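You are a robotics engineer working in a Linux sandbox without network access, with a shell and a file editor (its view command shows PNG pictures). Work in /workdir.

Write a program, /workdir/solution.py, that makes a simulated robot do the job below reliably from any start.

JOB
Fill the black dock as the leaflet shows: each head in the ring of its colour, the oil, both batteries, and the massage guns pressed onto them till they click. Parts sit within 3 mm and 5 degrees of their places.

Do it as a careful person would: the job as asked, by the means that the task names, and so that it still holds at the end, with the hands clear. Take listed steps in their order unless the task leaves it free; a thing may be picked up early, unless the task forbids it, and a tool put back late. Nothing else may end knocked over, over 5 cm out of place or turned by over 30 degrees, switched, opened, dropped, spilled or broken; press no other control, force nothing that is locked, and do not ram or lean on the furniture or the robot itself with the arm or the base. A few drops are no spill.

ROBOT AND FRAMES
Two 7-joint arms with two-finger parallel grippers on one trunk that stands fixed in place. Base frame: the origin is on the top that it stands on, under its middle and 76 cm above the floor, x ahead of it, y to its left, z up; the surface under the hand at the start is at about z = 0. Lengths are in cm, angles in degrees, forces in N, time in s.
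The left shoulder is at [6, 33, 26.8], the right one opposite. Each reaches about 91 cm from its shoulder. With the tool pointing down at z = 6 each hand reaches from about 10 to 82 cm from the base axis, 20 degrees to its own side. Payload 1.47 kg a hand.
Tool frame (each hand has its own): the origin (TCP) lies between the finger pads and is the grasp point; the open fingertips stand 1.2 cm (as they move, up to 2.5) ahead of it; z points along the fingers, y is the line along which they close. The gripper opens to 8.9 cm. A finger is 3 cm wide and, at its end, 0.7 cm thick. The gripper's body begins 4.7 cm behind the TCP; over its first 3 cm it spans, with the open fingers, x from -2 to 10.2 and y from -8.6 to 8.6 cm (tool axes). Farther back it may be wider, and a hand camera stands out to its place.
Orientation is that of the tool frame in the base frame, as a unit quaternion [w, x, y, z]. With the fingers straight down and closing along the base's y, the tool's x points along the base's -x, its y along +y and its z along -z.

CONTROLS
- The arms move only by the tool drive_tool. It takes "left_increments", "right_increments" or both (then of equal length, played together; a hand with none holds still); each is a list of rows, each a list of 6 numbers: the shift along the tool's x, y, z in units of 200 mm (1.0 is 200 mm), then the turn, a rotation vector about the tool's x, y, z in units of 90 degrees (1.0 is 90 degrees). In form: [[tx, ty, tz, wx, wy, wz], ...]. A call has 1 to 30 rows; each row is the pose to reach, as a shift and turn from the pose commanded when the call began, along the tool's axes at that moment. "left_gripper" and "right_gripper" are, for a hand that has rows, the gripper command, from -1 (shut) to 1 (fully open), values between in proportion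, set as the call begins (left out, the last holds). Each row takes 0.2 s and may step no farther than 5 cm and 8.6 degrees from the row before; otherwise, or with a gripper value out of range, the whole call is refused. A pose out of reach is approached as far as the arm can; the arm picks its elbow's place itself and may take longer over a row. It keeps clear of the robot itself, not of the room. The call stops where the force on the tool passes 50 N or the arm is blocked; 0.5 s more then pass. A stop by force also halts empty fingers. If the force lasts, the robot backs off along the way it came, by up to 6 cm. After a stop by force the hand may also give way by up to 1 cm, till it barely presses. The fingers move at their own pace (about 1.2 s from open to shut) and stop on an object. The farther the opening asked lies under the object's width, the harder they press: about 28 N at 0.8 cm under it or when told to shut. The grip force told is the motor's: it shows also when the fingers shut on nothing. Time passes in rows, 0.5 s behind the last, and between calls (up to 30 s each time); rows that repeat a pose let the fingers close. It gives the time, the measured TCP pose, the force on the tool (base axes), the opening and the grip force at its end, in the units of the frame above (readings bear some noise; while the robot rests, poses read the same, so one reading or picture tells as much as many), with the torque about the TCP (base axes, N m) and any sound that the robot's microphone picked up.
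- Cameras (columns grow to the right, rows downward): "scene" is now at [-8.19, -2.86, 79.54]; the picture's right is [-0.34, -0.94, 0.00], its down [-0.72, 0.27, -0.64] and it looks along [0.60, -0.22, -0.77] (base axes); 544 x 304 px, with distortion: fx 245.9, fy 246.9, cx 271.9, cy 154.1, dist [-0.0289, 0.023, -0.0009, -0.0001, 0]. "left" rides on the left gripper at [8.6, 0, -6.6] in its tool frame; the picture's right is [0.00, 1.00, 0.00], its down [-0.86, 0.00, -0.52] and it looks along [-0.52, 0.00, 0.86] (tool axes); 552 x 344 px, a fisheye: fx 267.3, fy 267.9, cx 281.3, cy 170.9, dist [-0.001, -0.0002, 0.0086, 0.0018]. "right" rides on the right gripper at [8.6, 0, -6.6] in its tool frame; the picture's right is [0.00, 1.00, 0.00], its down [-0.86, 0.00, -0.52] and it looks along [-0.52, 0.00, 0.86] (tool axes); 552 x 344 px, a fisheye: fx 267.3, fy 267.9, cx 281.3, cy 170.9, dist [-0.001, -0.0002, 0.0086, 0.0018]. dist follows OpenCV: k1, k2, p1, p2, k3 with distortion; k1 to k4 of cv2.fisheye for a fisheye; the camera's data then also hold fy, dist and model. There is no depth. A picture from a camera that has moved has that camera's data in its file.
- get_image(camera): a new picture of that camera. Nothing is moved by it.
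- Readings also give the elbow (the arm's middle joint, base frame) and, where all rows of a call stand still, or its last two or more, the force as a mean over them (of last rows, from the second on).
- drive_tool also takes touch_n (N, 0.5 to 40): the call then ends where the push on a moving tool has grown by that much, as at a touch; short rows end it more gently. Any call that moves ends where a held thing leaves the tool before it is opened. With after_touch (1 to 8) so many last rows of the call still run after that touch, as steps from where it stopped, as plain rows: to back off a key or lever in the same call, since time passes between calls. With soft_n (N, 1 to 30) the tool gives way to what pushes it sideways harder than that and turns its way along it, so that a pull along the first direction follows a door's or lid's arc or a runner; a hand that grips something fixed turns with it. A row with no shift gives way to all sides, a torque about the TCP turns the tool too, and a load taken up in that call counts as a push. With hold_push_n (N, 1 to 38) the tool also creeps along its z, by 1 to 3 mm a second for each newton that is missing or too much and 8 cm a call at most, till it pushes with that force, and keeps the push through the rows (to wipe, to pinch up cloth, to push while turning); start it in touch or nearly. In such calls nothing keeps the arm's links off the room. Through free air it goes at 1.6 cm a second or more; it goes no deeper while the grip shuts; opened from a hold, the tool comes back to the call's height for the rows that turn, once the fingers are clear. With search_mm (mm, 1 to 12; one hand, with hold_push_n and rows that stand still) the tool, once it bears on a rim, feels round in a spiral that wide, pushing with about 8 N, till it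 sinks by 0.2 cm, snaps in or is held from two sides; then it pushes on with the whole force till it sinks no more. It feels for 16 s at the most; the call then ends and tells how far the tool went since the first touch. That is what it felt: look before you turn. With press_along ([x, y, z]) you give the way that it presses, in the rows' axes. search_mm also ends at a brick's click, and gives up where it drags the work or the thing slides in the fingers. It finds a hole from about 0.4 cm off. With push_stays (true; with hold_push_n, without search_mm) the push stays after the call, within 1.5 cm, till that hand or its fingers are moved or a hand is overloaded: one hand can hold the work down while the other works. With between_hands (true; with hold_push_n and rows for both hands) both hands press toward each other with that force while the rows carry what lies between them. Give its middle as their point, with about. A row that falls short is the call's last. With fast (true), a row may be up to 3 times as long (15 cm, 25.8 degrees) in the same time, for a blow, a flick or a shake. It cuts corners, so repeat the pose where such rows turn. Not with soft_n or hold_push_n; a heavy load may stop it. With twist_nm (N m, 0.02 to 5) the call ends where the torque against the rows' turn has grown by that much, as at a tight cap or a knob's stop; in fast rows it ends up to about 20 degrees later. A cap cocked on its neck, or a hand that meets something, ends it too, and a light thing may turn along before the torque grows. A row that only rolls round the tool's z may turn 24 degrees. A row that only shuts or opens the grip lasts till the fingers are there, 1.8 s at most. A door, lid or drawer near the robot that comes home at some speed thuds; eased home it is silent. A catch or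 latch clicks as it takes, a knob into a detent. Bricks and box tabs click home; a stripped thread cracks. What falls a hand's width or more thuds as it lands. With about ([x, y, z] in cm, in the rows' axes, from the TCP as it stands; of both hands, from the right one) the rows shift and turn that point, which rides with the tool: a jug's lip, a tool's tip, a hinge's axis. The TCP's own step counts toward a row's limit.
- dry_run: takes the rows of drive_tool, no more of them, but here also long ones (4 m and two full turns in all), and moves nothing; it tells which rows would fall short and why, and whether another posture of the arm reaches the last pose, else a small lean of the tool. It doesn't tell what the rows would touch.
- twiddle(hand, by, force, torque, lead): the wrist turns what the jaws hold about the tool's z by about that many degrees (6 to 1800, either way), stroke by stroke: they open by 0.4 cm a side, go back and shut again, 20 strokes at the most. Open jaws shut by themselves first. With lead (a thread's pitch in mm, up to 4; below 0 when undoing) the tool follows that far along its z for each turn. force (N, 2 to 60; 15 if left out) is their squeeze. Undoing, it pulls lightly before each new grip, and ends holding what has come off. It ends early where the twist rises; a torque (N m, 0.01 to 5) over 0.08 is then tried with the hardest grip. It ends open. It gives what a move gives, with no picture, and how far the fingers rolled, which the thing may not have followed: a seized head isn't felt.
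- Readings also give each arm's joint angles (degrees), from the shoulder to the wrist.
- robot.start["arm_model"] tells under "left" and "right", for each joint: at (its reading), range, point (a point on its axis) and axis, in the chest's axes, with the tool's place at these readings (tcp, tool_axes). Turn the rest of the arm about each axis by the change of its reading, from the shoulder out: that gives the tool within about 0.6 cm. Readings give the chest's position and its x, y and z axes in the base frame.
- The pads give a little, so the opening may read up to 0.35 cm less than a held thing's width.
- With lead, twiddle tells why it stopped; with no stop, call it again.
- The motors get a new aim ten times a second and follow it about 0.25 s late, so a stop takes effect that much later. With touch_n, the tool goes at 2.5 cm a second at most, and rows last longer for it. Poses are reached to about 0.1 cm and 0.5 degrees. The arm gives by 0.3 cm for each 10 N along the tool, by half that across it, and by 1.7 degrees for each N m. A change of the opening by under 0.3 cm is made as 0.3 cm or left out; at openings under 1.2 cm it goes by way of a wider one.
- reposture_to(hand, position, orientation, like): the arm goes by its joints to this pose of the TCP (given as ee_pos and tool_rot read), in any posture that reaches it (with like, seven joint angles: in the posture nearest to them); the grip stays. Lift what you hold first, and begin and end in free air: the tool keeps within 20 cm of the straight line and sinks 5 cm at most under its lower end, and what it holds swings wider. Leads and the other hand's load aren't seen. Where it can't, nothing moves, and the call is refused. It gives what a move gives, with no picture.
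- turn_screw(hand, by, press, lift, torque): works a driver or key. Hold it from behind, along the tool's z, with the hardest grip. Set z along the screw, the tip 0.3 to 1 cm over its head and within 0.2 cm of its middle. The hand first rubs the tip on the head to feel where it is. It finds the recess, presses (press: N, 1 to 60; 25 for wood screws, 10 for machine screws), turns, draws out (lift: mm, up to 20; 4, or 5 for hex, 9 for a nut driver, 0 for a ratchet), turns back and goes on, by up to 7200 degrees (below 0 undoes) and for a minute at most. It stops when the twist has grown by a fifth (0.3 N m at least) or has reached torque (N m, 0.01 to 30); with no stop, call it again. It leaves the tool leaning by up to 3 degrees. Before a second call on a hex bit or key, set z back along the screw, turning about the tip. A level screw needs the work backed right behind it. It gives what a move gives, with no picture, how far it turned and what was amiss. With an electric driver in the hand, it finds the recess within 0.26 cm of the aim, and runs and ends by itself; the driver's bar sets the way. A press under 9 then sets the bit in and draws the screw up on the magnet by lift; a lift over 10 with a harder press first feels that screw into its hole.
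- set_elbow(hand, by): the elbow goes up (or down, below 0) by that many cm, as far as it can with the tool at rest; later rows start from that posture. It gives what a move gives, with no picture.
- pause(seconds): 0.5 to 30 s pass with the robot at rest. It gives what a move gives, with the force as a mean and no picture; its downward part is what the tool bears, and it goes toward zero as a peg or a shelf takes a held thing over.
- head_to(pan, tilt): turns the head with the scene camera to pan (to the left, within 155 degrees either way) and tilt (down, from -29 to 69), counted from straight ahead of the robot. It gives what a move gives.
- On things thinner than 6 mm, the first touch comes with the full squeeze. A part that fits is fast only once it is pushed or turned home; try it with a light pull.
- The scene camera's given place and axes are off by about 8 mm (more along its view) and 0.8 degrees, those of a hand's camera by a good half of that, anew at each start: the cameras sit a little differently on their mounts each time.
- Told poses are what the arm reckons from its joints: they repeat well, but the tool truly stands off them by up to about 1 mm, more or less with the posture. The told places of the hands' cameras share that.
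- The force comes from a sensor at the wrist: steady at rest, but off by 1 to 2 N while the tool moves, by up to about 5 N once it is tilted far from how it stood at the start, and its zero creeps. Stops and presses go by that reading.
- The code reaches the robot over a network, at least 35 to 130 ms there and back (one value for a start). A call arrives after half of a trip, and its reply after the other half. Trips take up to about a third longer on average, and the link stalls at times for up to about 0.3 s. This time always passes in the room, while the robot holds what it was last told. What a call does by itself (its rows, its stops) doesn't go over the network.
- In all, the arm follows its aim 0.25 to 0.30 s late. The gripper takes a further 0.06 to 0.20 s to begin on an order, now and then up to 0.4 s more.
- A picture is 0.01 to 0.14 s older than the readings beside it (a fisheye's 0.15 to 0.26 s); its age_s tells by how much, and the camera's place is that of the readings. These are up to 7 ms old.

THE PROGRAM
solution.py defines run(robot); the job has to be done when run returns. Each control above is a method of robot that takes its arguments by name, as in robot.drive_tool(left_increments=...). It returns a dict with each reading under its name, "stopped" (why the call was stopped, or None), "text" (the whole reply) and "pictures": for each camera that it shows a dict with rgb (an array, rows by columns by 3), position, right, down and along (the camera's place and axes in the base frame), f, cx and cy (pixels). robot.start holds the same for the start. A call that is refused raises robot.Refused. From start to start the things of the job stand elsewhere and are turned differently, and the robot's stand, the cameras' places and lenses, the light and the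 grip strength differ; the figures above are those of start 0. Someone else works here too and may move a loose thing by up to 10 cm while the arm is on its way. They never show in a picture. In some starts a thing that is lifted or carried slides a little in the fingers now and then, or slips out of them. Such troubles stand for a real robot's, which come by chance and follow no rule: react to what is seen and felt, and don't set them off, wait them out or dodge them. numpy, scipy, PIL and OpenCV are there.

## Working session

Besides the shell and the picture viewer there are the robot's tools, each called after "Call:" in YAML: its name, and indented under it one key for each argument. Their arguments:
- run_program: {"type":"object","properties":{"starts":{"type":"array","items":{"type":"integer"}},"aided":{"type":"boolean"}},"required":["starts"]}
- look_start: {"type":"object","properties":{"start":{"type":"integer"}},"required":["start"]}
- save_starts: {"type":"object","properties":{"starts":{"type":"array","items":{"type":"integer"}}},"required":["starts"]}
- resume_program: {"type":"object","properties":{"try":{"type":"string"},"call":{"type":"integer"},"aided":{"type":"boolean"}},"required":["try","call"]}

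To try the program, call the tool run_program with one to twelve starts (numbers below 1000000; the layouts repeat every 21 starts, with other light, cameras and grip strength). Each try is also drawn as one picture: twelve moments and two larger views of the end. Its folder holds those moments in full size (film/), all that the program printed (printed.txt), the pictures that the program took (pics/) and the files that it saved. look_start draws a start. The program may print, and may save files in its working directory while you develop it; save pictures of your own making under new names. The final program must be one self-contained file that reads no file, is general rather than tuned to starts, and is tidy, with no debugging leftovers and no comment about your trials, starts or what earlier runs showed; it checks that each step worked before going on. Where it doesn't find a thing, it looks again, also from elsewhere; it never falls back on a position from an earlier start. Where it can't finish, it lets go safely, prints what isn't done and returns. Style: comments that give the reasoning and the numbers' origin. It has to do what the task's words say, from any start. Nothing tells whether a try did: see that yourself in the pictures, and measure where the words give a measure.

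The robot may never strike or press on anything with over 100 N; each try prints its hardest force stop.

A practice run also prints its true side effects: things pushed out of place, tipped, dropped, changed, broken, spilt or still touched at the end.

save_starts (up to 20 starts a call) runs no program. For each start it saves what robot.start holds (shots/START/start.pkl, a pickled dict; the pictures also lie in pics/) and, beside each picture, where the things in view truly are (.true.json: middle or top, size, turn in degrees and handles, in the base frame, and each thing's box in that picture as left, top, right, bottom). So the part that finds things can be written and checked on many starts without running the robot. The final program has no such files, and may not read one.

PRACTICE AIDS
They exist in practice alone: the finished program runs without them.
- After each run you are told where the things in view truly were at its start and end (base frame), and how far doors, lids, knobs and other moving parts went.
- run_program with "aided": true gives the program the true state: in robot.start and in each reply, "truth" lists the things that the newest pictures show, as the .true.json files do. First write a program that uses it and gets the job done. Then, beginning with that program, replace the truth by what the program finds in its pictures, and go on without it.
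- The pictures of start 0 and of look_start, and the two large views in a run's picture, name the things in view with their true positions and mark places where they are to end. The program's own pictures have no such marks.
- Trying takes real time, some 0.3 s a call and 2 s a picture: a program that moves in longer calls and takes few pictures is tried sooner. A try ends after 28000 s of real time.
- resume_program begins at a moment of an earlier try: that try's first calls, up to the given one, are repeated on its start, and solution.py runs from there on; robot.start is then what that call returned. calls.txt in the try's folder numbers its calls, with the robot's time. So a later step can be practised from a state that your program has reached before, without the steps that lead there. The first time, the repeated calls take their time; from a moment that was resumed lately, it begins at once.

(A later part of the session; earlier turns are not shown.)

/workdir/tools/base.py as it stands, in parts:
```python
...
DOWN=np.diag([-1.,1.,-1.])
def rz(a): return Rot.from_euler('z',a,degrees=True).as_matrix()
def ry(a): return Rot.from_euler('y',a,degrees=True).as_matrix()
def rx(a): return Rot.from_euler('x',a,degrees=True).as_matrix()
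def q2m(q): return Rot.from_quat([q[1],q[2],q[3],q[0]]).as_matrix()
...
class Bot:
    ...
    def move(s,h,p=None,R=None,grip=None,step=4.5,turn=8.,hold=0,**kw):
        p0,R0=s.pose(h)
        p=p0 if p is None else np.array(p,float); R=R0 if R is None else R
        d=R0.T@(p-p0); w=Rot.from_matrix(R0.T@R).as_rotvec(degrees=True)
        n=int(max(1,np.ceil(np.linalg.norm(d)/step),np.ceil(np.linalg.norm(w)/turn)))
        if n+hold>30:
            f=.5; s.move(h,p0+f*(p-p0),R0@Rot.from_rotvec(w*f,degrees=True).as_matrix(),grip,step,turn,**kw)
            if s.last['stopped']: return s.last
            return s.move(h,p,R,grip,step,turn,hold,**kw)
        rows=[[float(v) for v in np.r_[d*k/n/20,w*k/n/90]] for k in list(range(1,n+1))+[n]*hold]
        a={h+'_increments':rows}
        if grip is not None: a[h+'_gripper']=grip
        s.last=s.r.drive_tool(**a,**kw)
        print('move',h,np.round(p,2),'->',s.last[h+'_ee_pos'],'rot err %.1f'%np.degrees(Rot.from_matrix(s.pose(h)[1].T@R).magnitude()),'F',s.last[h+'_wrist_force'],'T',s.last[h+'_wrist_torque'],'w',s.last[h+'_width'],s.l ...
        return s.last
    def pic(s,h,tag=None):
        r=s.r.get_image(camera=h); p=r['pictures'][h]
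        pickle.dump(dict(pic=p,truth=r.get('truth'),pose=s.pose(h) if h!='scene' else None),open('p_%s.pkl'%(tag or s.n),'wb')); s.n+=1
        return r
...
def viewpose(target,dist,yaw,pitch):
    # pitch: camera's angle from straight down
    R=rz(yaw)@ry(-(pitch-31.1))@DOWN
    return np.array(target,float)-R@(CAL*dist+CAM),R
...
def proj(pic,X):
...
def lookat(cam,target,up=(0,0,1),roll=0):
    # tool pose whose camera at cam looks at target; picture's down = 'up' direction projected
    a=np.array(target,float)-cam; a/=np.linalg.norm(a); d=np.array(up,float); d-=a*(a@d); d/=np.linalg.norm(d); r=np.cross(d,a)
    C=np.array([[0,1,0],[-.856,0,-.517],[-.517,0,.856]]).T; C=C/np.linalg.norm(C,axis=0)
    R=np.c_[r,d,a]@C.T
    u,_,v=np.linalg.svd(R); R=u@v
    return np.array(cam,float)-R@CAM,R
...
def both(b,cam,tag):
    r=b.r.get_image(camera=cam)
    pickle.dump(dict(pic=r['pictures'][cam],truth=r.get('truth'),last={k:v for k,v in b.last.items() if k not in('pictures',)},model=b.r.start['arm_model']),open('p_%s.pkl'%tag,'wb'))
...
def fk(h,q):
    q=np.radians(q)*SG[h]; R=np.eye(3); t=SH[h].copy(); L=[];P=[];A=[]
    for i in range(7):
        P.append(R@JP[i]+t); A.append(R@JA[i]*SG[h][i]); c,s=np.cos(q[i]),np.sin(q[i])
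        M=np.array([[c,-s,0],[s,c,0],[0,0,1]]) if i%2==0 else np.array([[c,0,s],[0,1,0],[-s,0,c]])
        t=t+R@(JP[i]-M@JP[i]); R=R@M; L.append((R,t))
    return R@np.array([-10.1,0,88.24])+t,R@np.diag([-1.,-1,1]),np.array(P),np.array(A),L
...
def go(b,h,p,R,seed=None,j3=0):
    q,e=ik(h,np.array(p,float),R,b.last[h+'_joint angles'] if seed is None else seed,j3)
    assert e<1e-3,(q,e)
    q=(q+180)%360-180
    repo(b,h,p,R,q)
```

View /workdir/v/a.png

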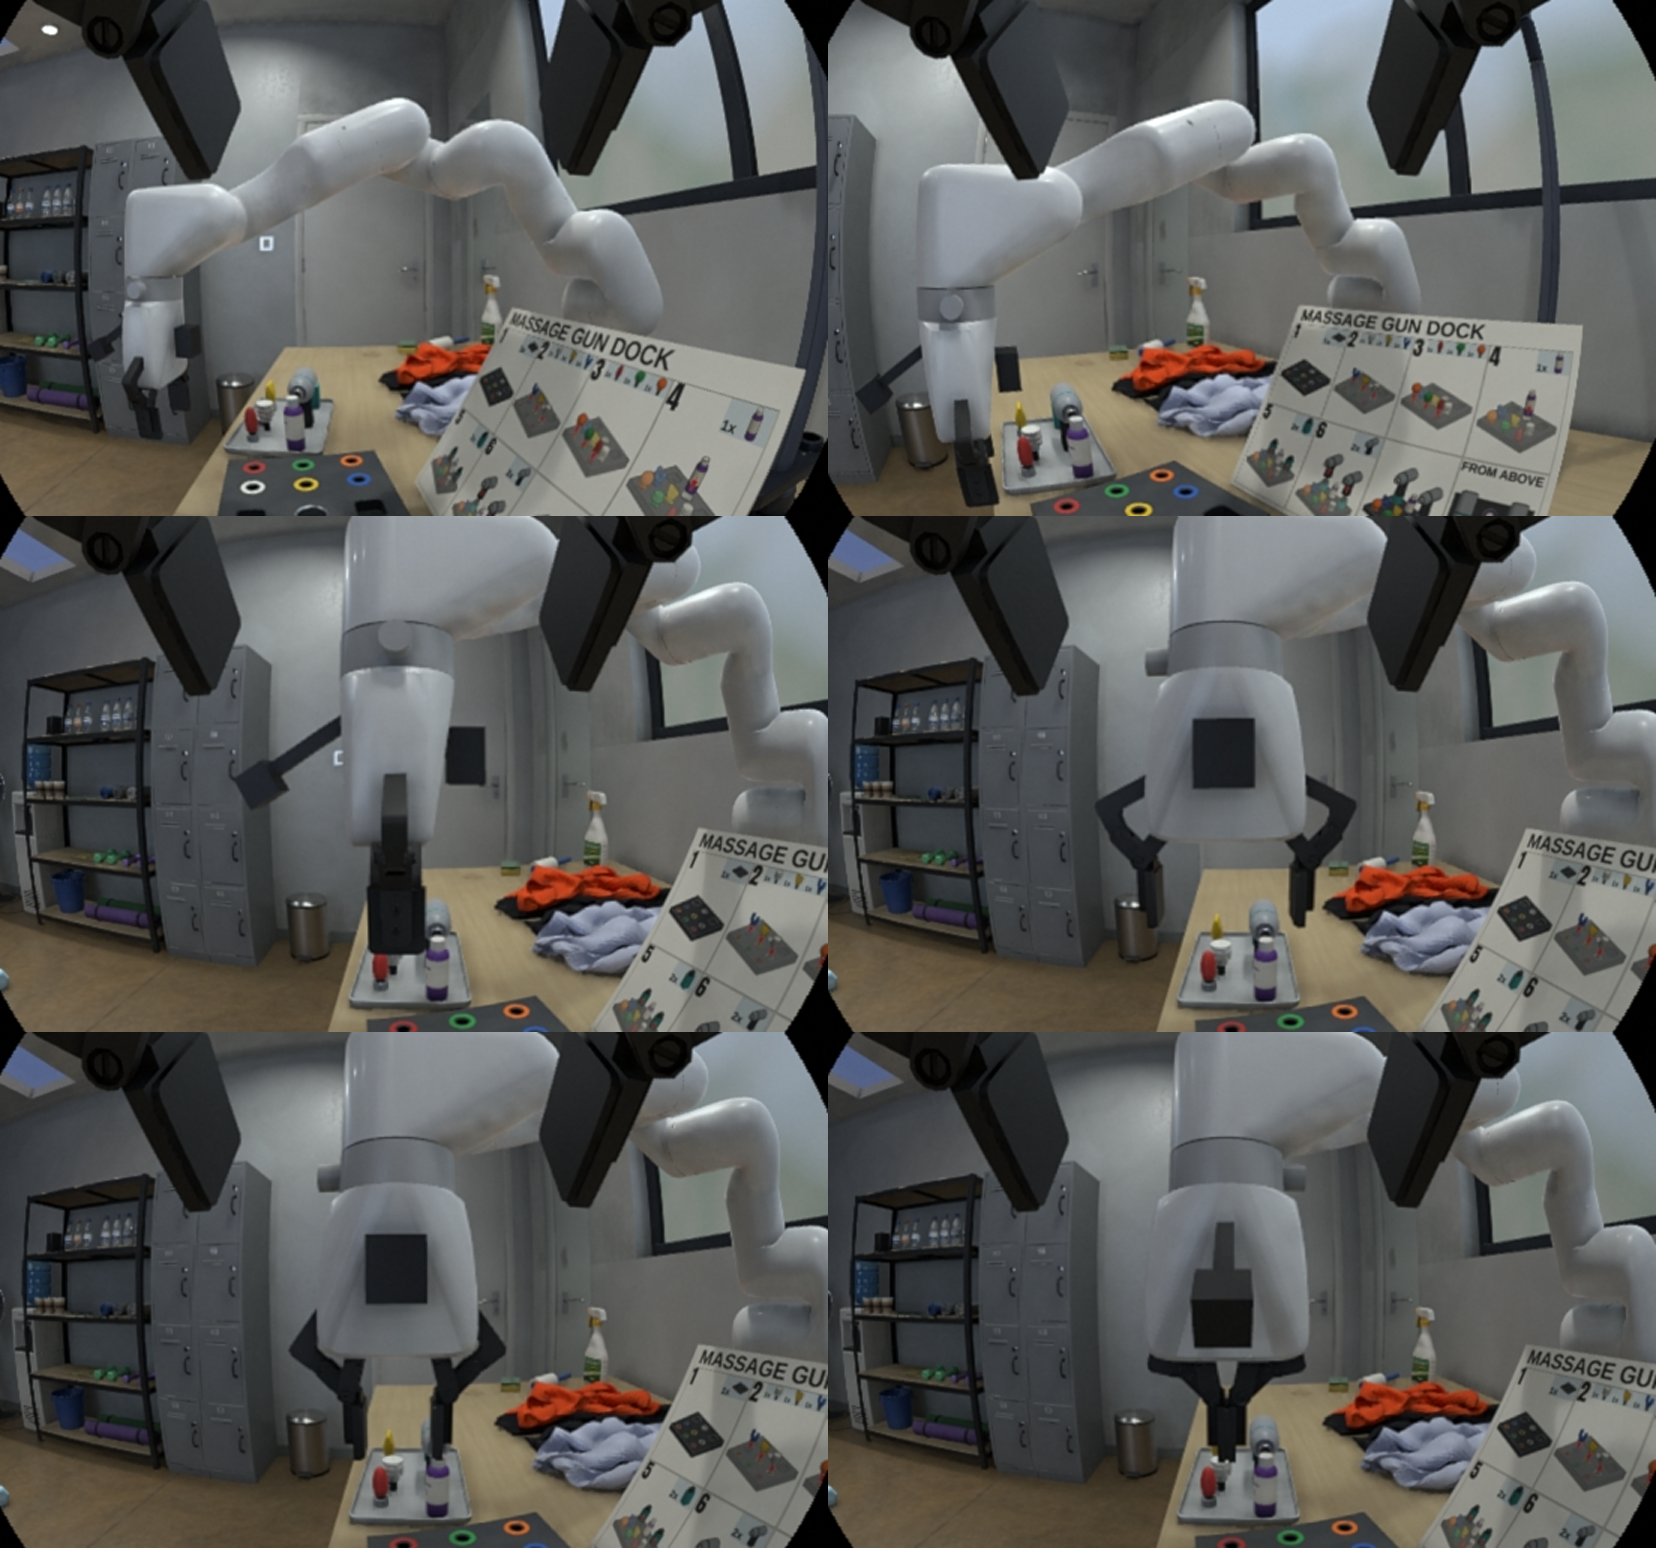

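```bash
cd /workdir; cat > tools/rect.py <<'E'
exec(open('/workdir/tools/base.py').read())
def rect(pic,o,u,v,ur,vr,s=30,grid=1,gain=1.3):
    U,V=np.meshgrid(np.arange(ur[0]*s,ur[1]*s)/s,np.arange(vr[0]*s,vr[1]*s)/s)
    X=np.array(o)+U.reshape(-1,1)*np.array(u)+V.reshape(-1,1)*np.array(v)
    m=proj(pic,X).astype(np.float32).reshape(*U.shape,2)
    im=cv2.remap(np.ascontiguousarray(pic['rgb'][:,:,::-1]),m,None,cv2.INTER_CUBIC); im=np.clip(im*gain,0,255).astype(np.uint8)
    if grid:
      ov=im.copy()
      for a in range(int(np.ceil(ur[0]/grid)*grid),int(ur[1]),grid):
        x=int((a-ur[0])*s); cv2.line(ov,(x,0),(x,im.shape[0]),(0,0,255) if a%(5*grid)==0 else (0,255,255),1); cv2.putText(im,str(a),(x+1,10),0,.35,(255,255,255))
      for a in range(int(np.ceil(vr[0]/grid)*grid),int(vr[1]),grid):
        y=int((a-vr[0])*s); cv2.line(ov,(0,y),(im.shape[1],y),(0,0,255) if a%(5*grid)==0 else (0,255,255),1); cv2.putText(im,str(a),(0,y-1),0,.35,(255,255,255))
      im=cv2.addWeighted(im,.75,ov,.25,0)
    return im
def ld(f): return pickle.load(open(f,'rb'))
def tile(ims,cols,out):
    h=max(i.shape[0] for i in ims); w=max(i.shape[1] for i in ims); rows=(len(ims)+cols-1)//cols
    M=np.zeros((rows*h,cols*w,3),np.uint8)
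    for k,i in enumerate(ims): M[k//cols*h:k//cols*h+i.shape[0],k%cols*w:k%cols*w+i.shape[1]]=i
    cv2.imwrite(out,M)
E
python3 - <<'E'
exec(open('/workdir/tools/rect.py').read())
ims=[]
for g,ax in (('g0',0),('g1',1),('g2',1),('g4',1)):
    d=ld(f'/workdir/runs/008_start0/p_{g}.pkl'); p=np.array(d['last']['right_ee_pos']); R=q2m(d['last']['right_tool_rot'])
    ims.append(rect(d['pic'],p,R[:,ax],R[:,2],(-11,12),(-20,4),s=28,gain=1.6))
tile(ims,2,'/workdir/v/a.png')
# arm capsules
CAPS=[(0,[0,0,-8],[0,-6,0],5.5),(1,[0,3,0],[0,9,6],5),(1,[0,9,6],[0,0,16],4.7),(2,[0,0,18],[4,-6,27],4.7),(2,[5.25,-7,29.3],[5.25,0,29.3],4.7),(3,[5.25,5,29.3],[-2.5,5,33],4.5),(3,[-2.5,2,35],[-2.5,0,47],4.3),(4,[-2.5,0,48],[-2.5,-5,62],4),(5,[-2.5,0,63.55],[-10.1,0,64],4.2),(5,[-10.1,0,64],[-10.1,0,72],4)]
ims=[]
for g in ('a0','a1','s0','s1'):
    d=ld(f'/workdir/runs/008_start0/p_{g}.pkl'); pic=d['pic']; im=cv2.resize(pic['rgb'][:,:,::-1].copy(),None,fx=1.6,fy=1.6)
    L=fk('right',d['last']['right_joint angles'])[4]
    for i,a,b,r in CAPS:
        R,t=L[i]
        for f in np.linspace(0,1,3):
            c=R@(np.array(a)*(1-f)+np.array(b)*f)+t; v=c-pic['position']; e1=np.cross(v,[0,0,1.]); e1/=np.linalg.norm(e1); e2=np.cross(v,e1); e2/=np.linalg.norm(e2)
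            th=np.linspace(0,6.3,30)[:,None]; cv2.polylines(im,[(proj(pic,c+r*(np.cos(th)*e1+np.sin(th)*e2))*1.6).astype(np.int32)],1,[(0,0,255),(0,200,0),(255,0,0)][i%3])
    ims.append(im[::-1,::-1] if g[0]=='a' else im)
tile(ims,2,'/workdir/v/b.png')
E
```

```text
(no output)
```

View /workdir/v/a.png

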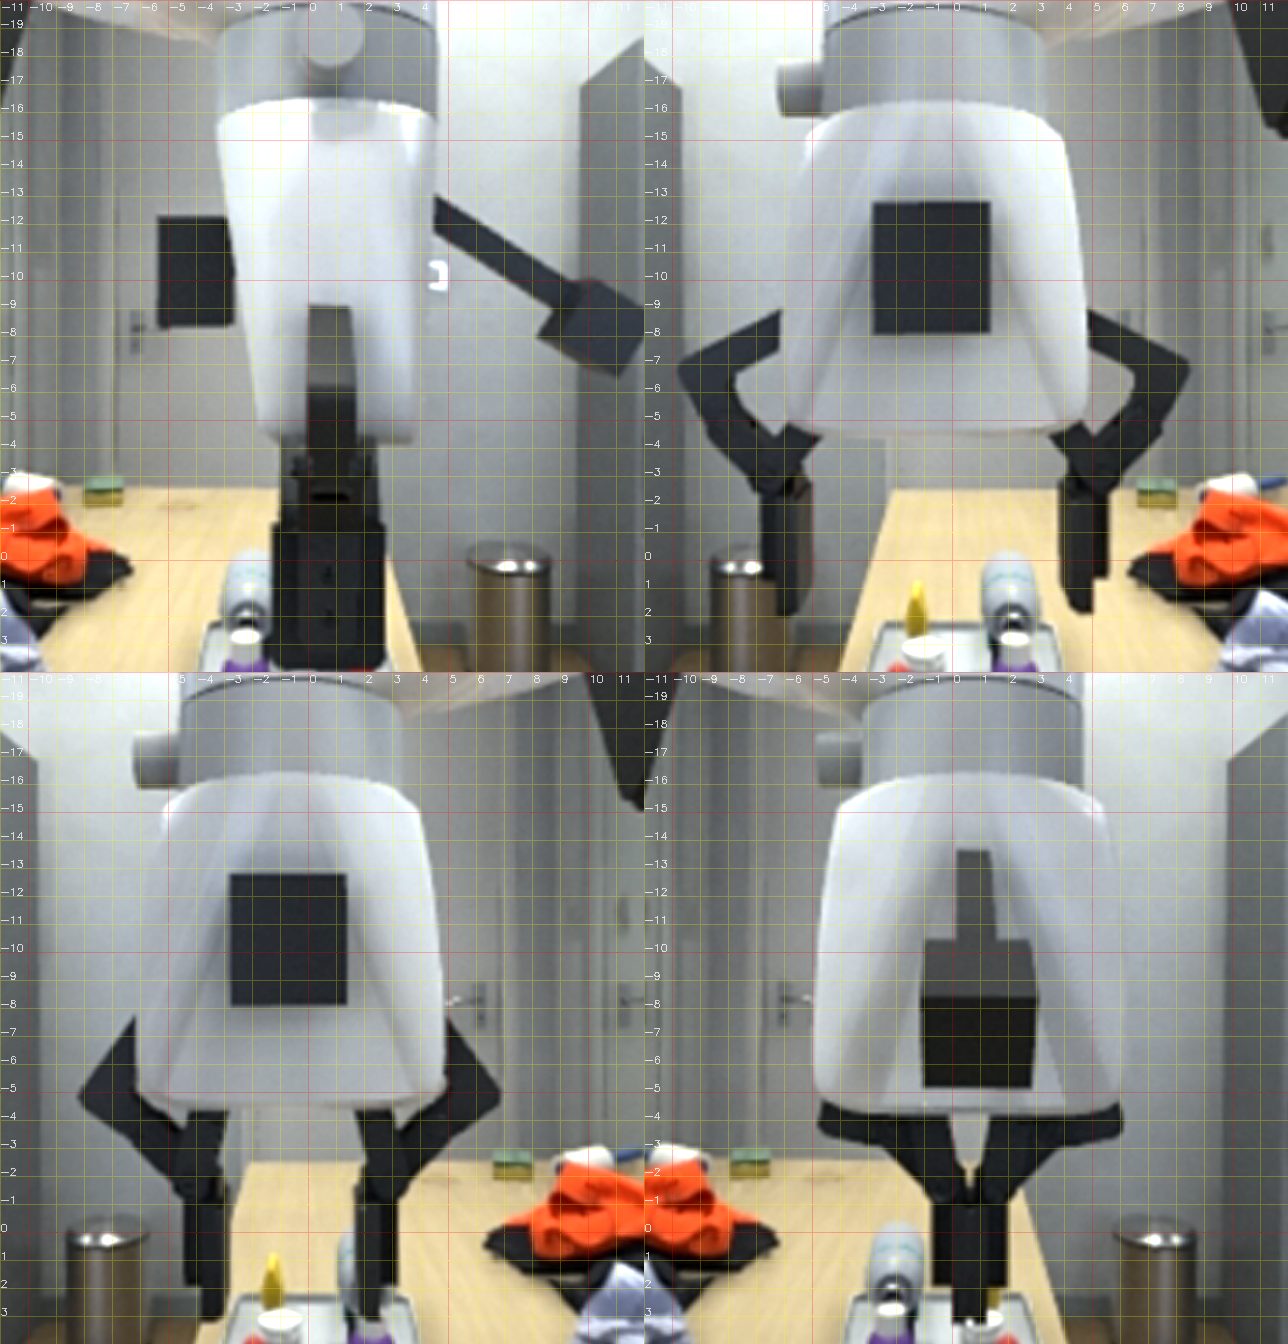

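View /workdir/v/b.png

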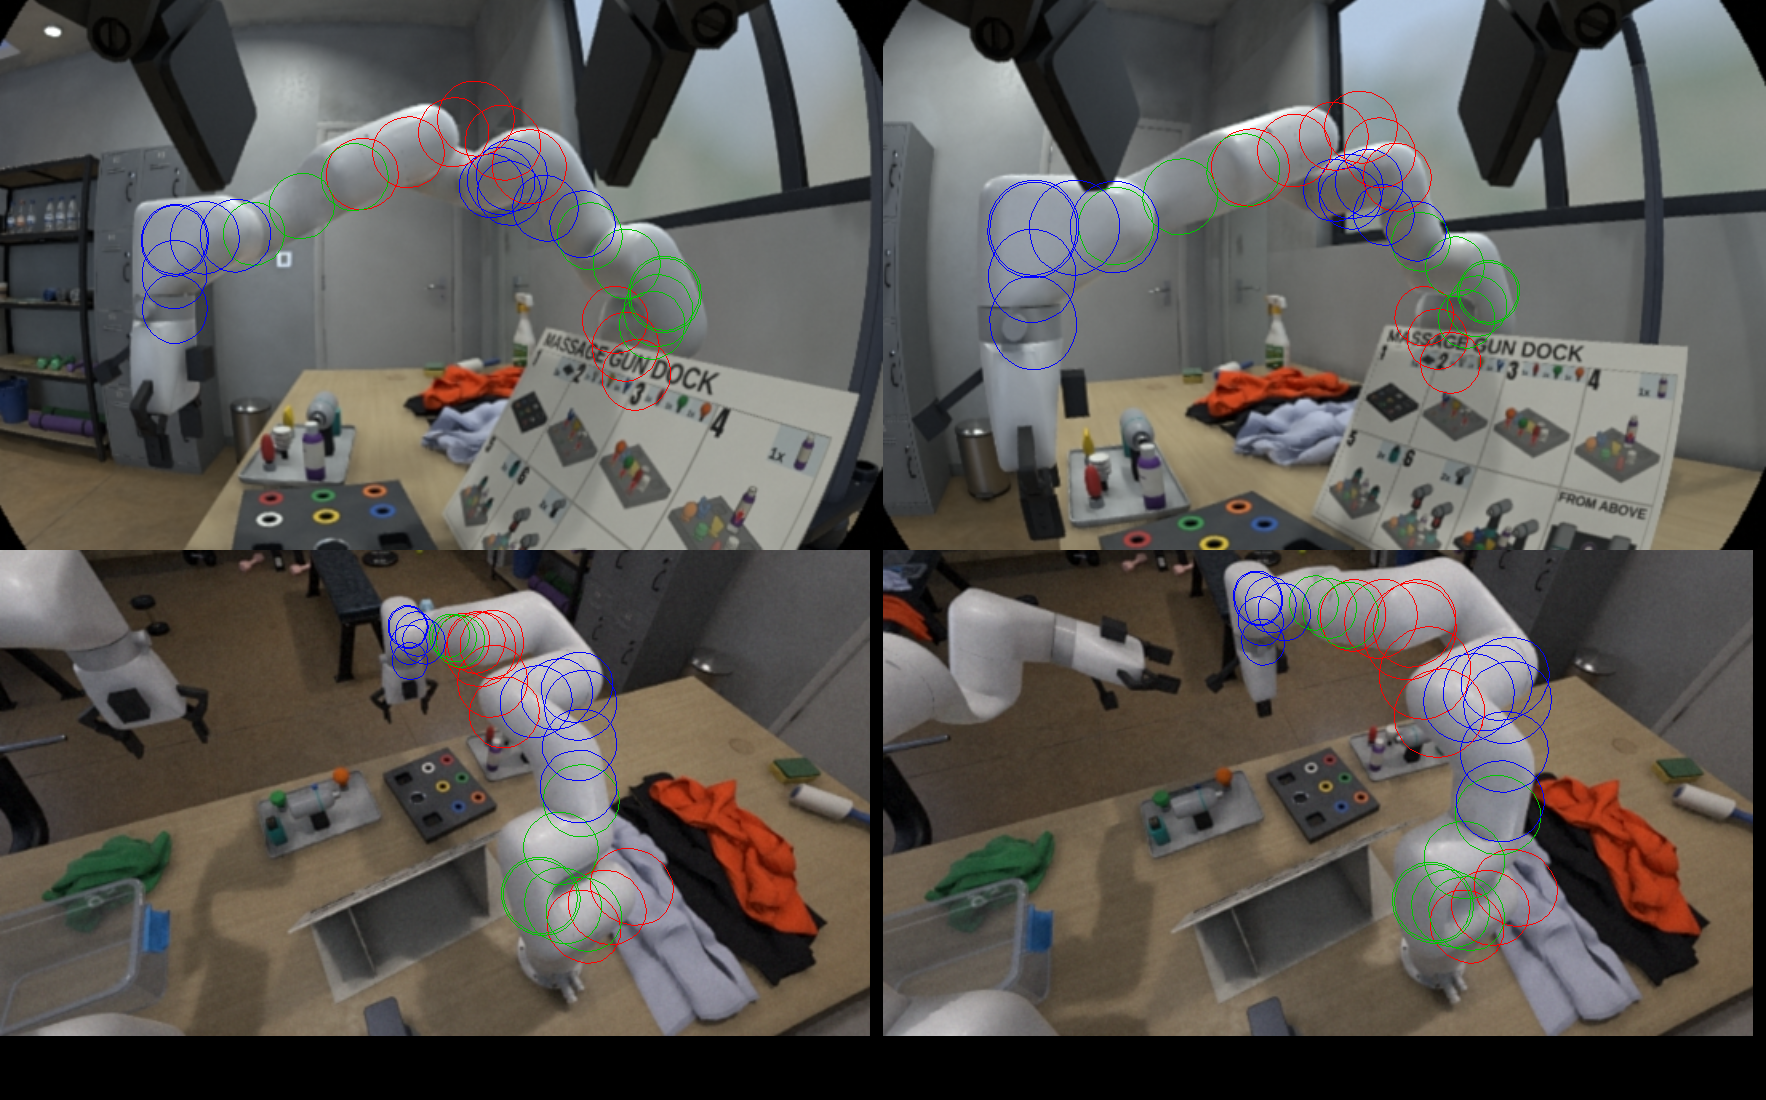

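```bash
cd /workdir; cat > tools/e1.py <<'E'
def run(robot):
    b=Bot(robot)
    T={}
    for t in robot.start['truth']:
        if 'massage' in t['name'] or 'gun' in t['name']:
            n=t['name'].replace('massage ','').replace(' head','').replace('gun b','b').replace(' bottle','')
            T[n+('L' if t['centre'][1]>-25 and n in('gun','battery') else '')]=t
    print(T.keys())
    b.move('left',[50,20,36],DOWN)
    go(b,'left',[50,20,36],rz(180)@DOWN,[20,0,0,100,0,80,0])
    go(b,'right',[52,-40,30],rz(180)@DOWN,[-8,5,0,100,0,80,0])
    c=np.array([51.3,-27.1,2.8])
    for k,(d,yaw,pitch) in enumerate([(24,90,15),(24,180,10),(24,260,20)]):
        p,R=viewpose(c,d,yaw,pitch); b.move('right',p,R); both(b,'right','dr%d'%k)
    b.move('right',[58,-50,25],rz(180)@DOWN)
    for k,(d,yaw,pitch) in enumerate([(30,270,45),(32,230,40)]):
        p,R=viewpose(c+[0,5,0],d,yaw,pitch); go(b,'left',p,R); both(b,'left','dl%d'%k)
    p,R=lookat([58,4,25],[58,-17,22]); go(b,'left',p,R,[14,16,0,90,62,69,83])
    def show(h,o,n,top,opening,yaw,at):
        t=T[n]; x,y,_=t['centre']; R=rz(yaw)@DOWN
        b.move(h,[x,y,24],R,grip=opening/4.45-1)
        b.move(h,[x,y,top+7],R); both(b,h,n+'_pre')
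        b.move(h,[x,y,top],R,touch_n=8); both(b,h,n+'_at')
        b.move(h,grip=-1,hold=1)
        b.move(h,[x,y,24],R); both(b,h,n+'_held')
        b.move(h,at,rz(180)@DOWN); both(b,o,n+'_0')
        b.move(h,at,rz(90)@DOWN); both(b,o,n+'_1')
        b.move(h,np.array(at)+[0,0,3],rz(90)@ry(0)@DOWN)
        b.move(h,np.array(at)+[0,3,4],rx(45 if h=='right' else -45)@rz(90)@DOWN); both(b,o,n+'_2')
        b.move(h,at,rz(120)@DOWN)
        b.move(h,[x,y,24],R); b.move(h,[x,y,top+3],R); b.move(h,[x,y,top-.3],R,touch_n=4)
        b.move(h,grip=opening/4.45-1,hold=1); b.move(h,[x,y,24],R)
    show('right','left','cushion',7.4,5.5,177,[58,-16,26])
    show('right','left','wedge',7.0,6,177,[58,-16,26])
    show('right','left','bullet',6.6,4.5,177,[58,-16,26])
    show('right','left','oil',10.5,5,177,[58,-16,28])
    show('right','left','battery',7.5,5.5,267,[58,-16,27])
    show('right','left','gun',9.8,7,267,[58,-18,29])
E
cat tools/base.py tools/e1.py > solution.py
```

```text
(no output)
```

Call:
run_program:
  starts: [0]
  aided: true

```text
start 0: the program crashed; ended at 27 s after 12 calls; force stops 0; side effects: none; picture: runs/009_start0/film.png
truly, at the start (base frame, cm): massage gun dock middle [51.3, -27.1, 1.4], turned 10.0 degrees; ball massage head middle [62.0, -4.9, 3.9], turned 94.0 degrees; flat massage head middle [60.8, 11.1, 3.0], turned 94.0 degrees; bullet massage head middle [63.5, -47.4, 3.8], turned 87.0 degrees; fork massage head middle [58.8, 2.9, 3.6], turned 142.0 degrees; wedge massage head middle [62.8, -63.4, 3.6], turned 87.0 degrees; cushion massage head middle [61.7, -52.3, 3.5], turned 107.0 degrees; massage oil bottle middle [54.9, -44.4, 5.4], turned 87.0 degrees; gun battery middle [54.0, -65.4, 4.1], turned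 87.0 degrees; gun battery middle [52.0, 12.9, 4.1], turned 94.0 degrees; massage gun middle [54.4, -54.9, 6.0], turned 177.0 degrees; massage gun middle [52.7, 2.4, 6.0], turned 4.0 degrees; right massage gun parts tray middle [56.7, 2.8, 1.0], turned 94.0 degrees; massage gun dock leaflet middle [24.0, -11.8, 13.3], turned 96.0 degrees; left massage gun parts tray middle [58.4, -55.2, 1.0], turned 87.0 degrees; table box left latch middle [31.3, 32.7, 11.9], turned to 148.0 degrees (shut 0.0, open 150.0)
truly, at the end (base frame, cm): massage gun dock middle [51.3, -27.1, 1.4], turned 10.0 degrees; ball massage head middle [62.0, -4.9, 3.9], turned 94.0 degrees; flat massage head middle [60.8, 11.1, 3.0], turned 94.0 degrees; bullet massage head middle [63.5, -47.4, 3.8], turned 87.0 degrees; fork massage head middle [58.8, 2.9, 3.6], turned 142.0 degrees; wedge massage head middle [62.8, -63.4, 3.6], turned 87.0 degrees; cushion massage head middle [61.7, -52.3, 3.5], turned 107.0 degrees; massage oil bottle middle [54.9, -44.4, 5.4], turned 87.0 degrees; gun battery middle [54.0, -65.4, 4.1], turned 87.0 degrees; gun battery middle [52.0, 12.9, 4.1], turned 94.0 degrees; massage gun middle [54.4, -54.9, 6.0], turned 177.0 degrees; massage gun middle [52.7, 2.4, 6.0], turned 4.0 degrees; right massage gun parts tray middle [56.7, 2.8, 1.0], turned 94.0 degrees; left massage gun parts tray middle [58.4, -55.2, 1.0], turned 87.0 degrees; massage gun dock leaflet middle [24.0, -11.8, 13.3], turned 96.0 degrees
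truly, parts that move: table box left latch turns from 0 (shut) to 150 (open) degrees: 148 at the start, 148 to 148 on the way, 148 at the end
dict_keys(['gun dock', 'ball', 'flat', 'bullet', 'fork', 'wedge', 'cushion', 'oil', 'battery', 'batteryL', 'gun', 'gunL', 'right gun parts tray', 'gun dock leaflet', 'left gun parts tray'])
move left [50. 20. 36.] -> [50.01, 19.98, 35.95] rot err 0.1 F [-0.1, -0.1, 0.0] T [0.01, -0.01, 0.0] w 8.88 0.0 J [8.6, -3.5, 7.5, 99.3, 0.5, 84.2, -163.8] t 2.4  
repo left [50.02, 19.96, 35.95] [4.6, -3.5, 11.3, 99.1, 0.9, 84.4, 15.8] 6.7 None
repo right [51.97, -39.97, 29.96] [-18.4, -2.8, 9.5, 108.2, 0.6, 74.6, -9.2] 10.6 None
move right [ 51.3  -26.89  17.25] -> [51.39, -26.92, 17.28] rot err 0.5 F [-0.1, 0.1, 0.1] T [0.0, -0.01, 0.0] w 8.88 0.0 J [-9.4, 4.9, 24.4, 121.2, -20.4, 60.5, 116.5] t 13.7  
move right [ 49.83 -27.1   17.18] -> [49.81, -27.15, 17.13] rot err 0.6 F [-0.1, -0.2, 0.2] T [0.03, -0.01, 0.0] w 8.88 0.1 J [0.9, -12.6, 7.4, 148.3, -2.8, 23.1, 10.4] t 16.8  
move right [ 51.48 -26.06  17.22] -> [51.49, -26.09, 17.21] rot err 0.3 F [-0.1, -0.2, 0.3] T [0.01, -0.01, 0.0] w 8.88 0.1 J [12.6, 0.1, -8.1, 127.5, 13.8, 50.3, -84.1] t 19.8  
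move right [ 58. -50.  25.] -> [57.99, -50.03, 24.91] rot err 0.3 F [-0.1, -0.2, 0.2] T [0.04, -0.01, -0.01] w 8.88 0.0 J [0.5, 15.2, -21.3, 95.5, 5.9, 70.6, -22.1] t 22.8  
repo left [51.28, -10.81, 19.68] [39.4, 25.8, 1.9, 90.5, 11.6, 55.2, 125.2] 26.5 None
Traceback (most recent call last):
  File "solution.py", line 108, in run
    p,R=viewpose(c+[0,5,0],d,yaw,pitch); go(b,'left',p,R); both(b,'left','dl%d'%k)
                                         ~~^^^^^^^^^^^^^^
  File "solution.py", line 89, in go
    assert e<1e-3,(q,e)
           ^^^^^^
AssertionError: (array([3.84491969e+01, 6.25162244e+01, 5.41033319e-04, 2.25746267e+01,
       8.87301446e+00, 9.50646426e+01, 8.92211956e+01]), np.float64(0.007130414886451036))
```

```bash
cd /workdir; sed -i 's/\[(30,270,45),(32,230,40)\]/[(30,270,45),(34,255,48)]/; s/^    print(T.keys())//' tools/e1.py; sed -i "s/,'t',s.last\['time'\],/,'t',s.last['time'],/" tools/base.py; echo "    print('.'*1500)" >> tools/e1.py; cat tools/base.py tools/e1.py > solution.py
```

```text
(no output)
```

Call:
run_program:
  starts: [0]
  aided: true

```text
start 0: the program ran to its end; ended at 225 s after 141 calls; force stops 0; side effects: none; picture: runs/010_start0/film.png
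truly, at the start (base frame, cm): massage gun dock middle [51.3, -27.1, 1.4], turned 10.0 degrees; ball massage head middle [62.0, -4.9, 3.9], turned 94.0 degrees; flat massage head middle [60.8, 11.1, 3.0], turned 94.0 degrees; bullet massage head middle [63.5, -47.4, 3.8], turned 87.0 degrees; fork massage head middle [58.8, 2.9, 3.6], turned 142.0 degrees; wedge massage head middle [62.8, -63.4, 3.6], turned 87.0 degrees; cushion massage head middle [61.7, -52.3, 3.5], turned 107.0 degrees; massage oil bottle middle [54.9, -44.4, 5.4], turned 87.0 degrees; gun battery middle [54.0, -65.4, 4.1], turned 87.0 degrees; gun battery middle [52.0, 12.9, 4.1], turned 94.0 degrees; massage gun middle [54.4, -54.9, 6.0], turned 177.0 degrees; massage gun middle [52.7, 2.4, 6.0], turned 4.0 degrees; right massage gun parts tray middle [56.7, 2.8, 1.0], turned 94.0 degrees; massage gun dock leaflet middle [24.0, -11.8, 13.3], turned 96.0 degrees; left massage gun parts tray middle [58.4, -55.2, 1.0], turned 87.0 degrees; table box left latch middle [31.3, 32.7, 11.9], turned to 148.0 degrees (shut 0.0, open 150.0)
truly, at the end (base frame, cm): massage gun dock middle [51.3, -27.1, 1.4], turned 10.0 degrees; ball massage head middle [62.0, -4.9, 3.9], turned 94.0 degrees; flat massage head middle [60.8, 11.1, 3.0], turned 94.0 degrees; bullet massage head middle [63.4, -47.4, 3.8], turned 87.0 degrees; wedge massage head middle [62.7, -63.3, 3.6], turned 88.0 degrees; cushion massage head middle [61.5, -52.2, 3.5], turned 105.0 degrees; massage oil bottle middle [54.7, -44.4, 5.4], turned 88.0 degrees; gun battery middle [54.0, -65.5, 4.1], turned 87.0 degrees; gun battery middle [52.0, 12.9, 4.1], turned 94.0 degrees; massage gun middle [54.4, -54.8, 6.0], turned 177.0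 degrees; massage gun middle [52.7, 2.4, 6.0], turned 4.0 degrees; left massage gun parts tray middle [58.3, -55.2, 1.0], turned 87.0 degrees; right massage gun parts tray middle [56.7, 2.8, 1.0], turned 94.0 degrees; massage gun dock leaflet middle [24.0, -11.8, 13.3], turned 96.0 degrees
truly, parts that move: table box left latch turns from 0 (shut) to 150 (open) degrees: 148 at the start, 148 to 148 on the way, 148 at the end
ot err 0.4 F [0.1, -0.1, -3.7] T [0.06, 0.0, -0.01] w 4.96 27.6 J [-4.1, 11.9, -22.2, 101.1, 4.7, 67.6, -114.8] t 218.1  
move right [ 54.4 -54.9  12.8] -> [54.31, -54.96, 12.89] rot err 0.1 F [-0.1, -0.7, -3.6] T [0.13, -0.02, 0.0] w 4.96 27.6 J [-5.6, 18.8, -20.3, 111.2, 8.1, 51.3, -117.1] t 219.3  
move right [ 54.4 -54.9   9.5] -> [54.36, -54.83, 9.89] rot err 0.3 F [-0.4, -0.7, -2.2] T [0.02, 0.0, 0.01] w 4.96 27.2 J [-6.6, 21.7, -19.2, 112.5, 9.9, 47.4, -118.3] t 221.6 stopped in row 1 (right hand): the force on the tool changed by as much as was asked; the commanded pose now lies on the row's line, as far along as the tool got 
move right [ 54.36 -54.83   9.89] -> [54.44, -54.85, 9.87] rot err 0.0 F [-0.1, -0.6, 0.0] T [0.08, -0.01, 0.0] w 7.0 0.1 J [-6.6, 21.9, -19.1, 112.3, 9.9, 47.4, -118.3] t 223.0  
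move right [ 54.4 -54.9  24. ] -> [54.39, -54.85, 24.04] rot err 0.2 F [0.1, -0.8, 0.3] T [0.15, 0.02, 0.0] w 7.0 0.0 J [-6.0, 11.9, -20.1, 101.0, 4.2, 67.9, -114.3] t 224.5  
............................................................................................................................................................................................................................................................................................................................................................................................................................................................................................................................................................................................................................................................................................................................................................................................................................................................................................................................................................................................................................................................................................................................................................................................................................................................................................................................................................................................................................................................................................................................................................
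```

```bash
cd /workdir; grep -E " 2[0-9]\.[0-9] J" runs/010_start0/printed.txt | sed -E 's/ J \[[^]]*\]//' | cut -c1-170 | awk 'NR%9==1 || NR%9==2'; cat > /tmp/a.py <<'E'
exec(open('/workdir/tools/rect.py').read())
ims=[]
for k in (0,1,2):
  for n in ('cushion','wedge','bullet','oil','battery','gun'):
    d=ld(f'/workdir/runs/010_start0/p_{n}_{k}.pkl'); p=np.array(d['last']['right_ee_pos']); R=q2m(d['last']['right_tool_rot'])
    if k==2: p=p+R[:,2]*(5 if n in('oil','gun','battery') else 3)-[0,0,-4]
    ims.append(rect(d['pic'],p,[1,0,0],[0,0,-1],(-7,7) if n=='gun' else (-4,5),(-3,12),s=30,gain=1.5,grid=1 if k<2 else 0))
M=np.vstack([np.hstack(ims[i*6:i*6+6]) for i in range(3)]); cv2.imwrite('/workdir/v/a.png',M)
E
python3 /tmp/a.py
```

```text
move right [ 61.71 -52.33   7.34] -> [61.73, -52.32, 7.37] rot err 0.0 F [0.1, -0.3, 0.3] T [0.04, 0.01, -0.01] w 3.36 27.8 t 38.5  
move right [ 61.7 -52.3  24. ] -> [61.76, -52.23, 23.95] rot err 0.3 F [0.0, -0.2, -0.1] T [0.02, 0.0, 0.0] w 3.36 28.1 t 40.8  
move right [ 61.7 -52.3   7.1] -> [61.75, -52.27, 7.38] rot err 0.1 F [0.1, -0.2, 0.8] T [0.05, 0.02, 0.0] w 3.36 28.1 t 60.3 stopped in row 1 (right hand): the force on 
move right [ 62.75 -63.48   6.86] -> [62.75, -63.47, 6.96] rot err 0.0 F [-0.1, -0.2, 0.2] T [0.02, 0.02, -0.01] w 4.17 28.1 t 72.0  
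move right [ 62.8 -63.4  10. ] -> [62.65, -63.43, 10.02] rot err 0.4 F [-0.2, 0.1, 0.0] T [-0.02, -0.05, -0.01] w 4.17 27.4 t 90.8  
move right [ 62.8 -63.4   6.7] -> [62.8, -63.48, 6.96] rot err 0.6 F [0.1, -0.1, 0.7] T [0.04, 0.02, -0.01] w 4.17 27.3 t 93.1 stopped in row 1 (right hand): the force on
move right [ 63.5 -47.4  24. ] -> [63.49, -47.38, 24.03] rot err 0.2 F [0.4, -0.1, 0.0] T [0.02, 0.05, 0.0] w 2.41 27.8 t 121.7  
move right [ 63.5 -47.4   9.6] -> [63.48, -47.56, 9.67] rot err 0.5 F [0.0, -0.3, 0.0] T [0.04, 0.01, 0.0] w 2.41 28.4 t 123.9  
move right [ 58. -16.  28.] -> [57.98, -16.02, 28.08] rot err 0.2 F [0.1, -0.1, -0.6] T [0.01, 0.01, -0.01] w 3.0 27.8 t 149.7  
move right [ 54.9 -44.4  24. ] -> [54.82, -44.36, 24.04] rot err 0.2 F [0.0, -0.3, -0.4] T [0.04, 0.0, -0.01] w 3.0 27.8 t 152.9  
move right [ 58. -13.  31.] -> [58.02, -12.95, 31.19] rot err 0.3 F [-0.3, -0.5, -1.3] T [0.0, -0.02, 0.01] w 4.0 27.7 t 179.9  
move right [ 58. -16.  27.] -> [58.06, -16.05, 26.99] rot err 0.3 F [0.0, -0.1, -1.5] T [0.02, -0.01, -0.01] w 4.0 28.5 t 182.2  
move right [ 58. -18.  32.] -> [57.95, -18.15, 31.95] rot err 0.2 F [0.1, -0.6, -4.2] T [0.06, 0.01, -0.01] w 4.96 27.5 t 209.7  
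move right [ 58. -15.  33.] -> [58.08, -14.94, 33.06] rot err 0.3 F [0.8, -0.4, -3.2] T [-0.1, 0.04, 0.08] w 4.96 27.2 t 211.5  
```

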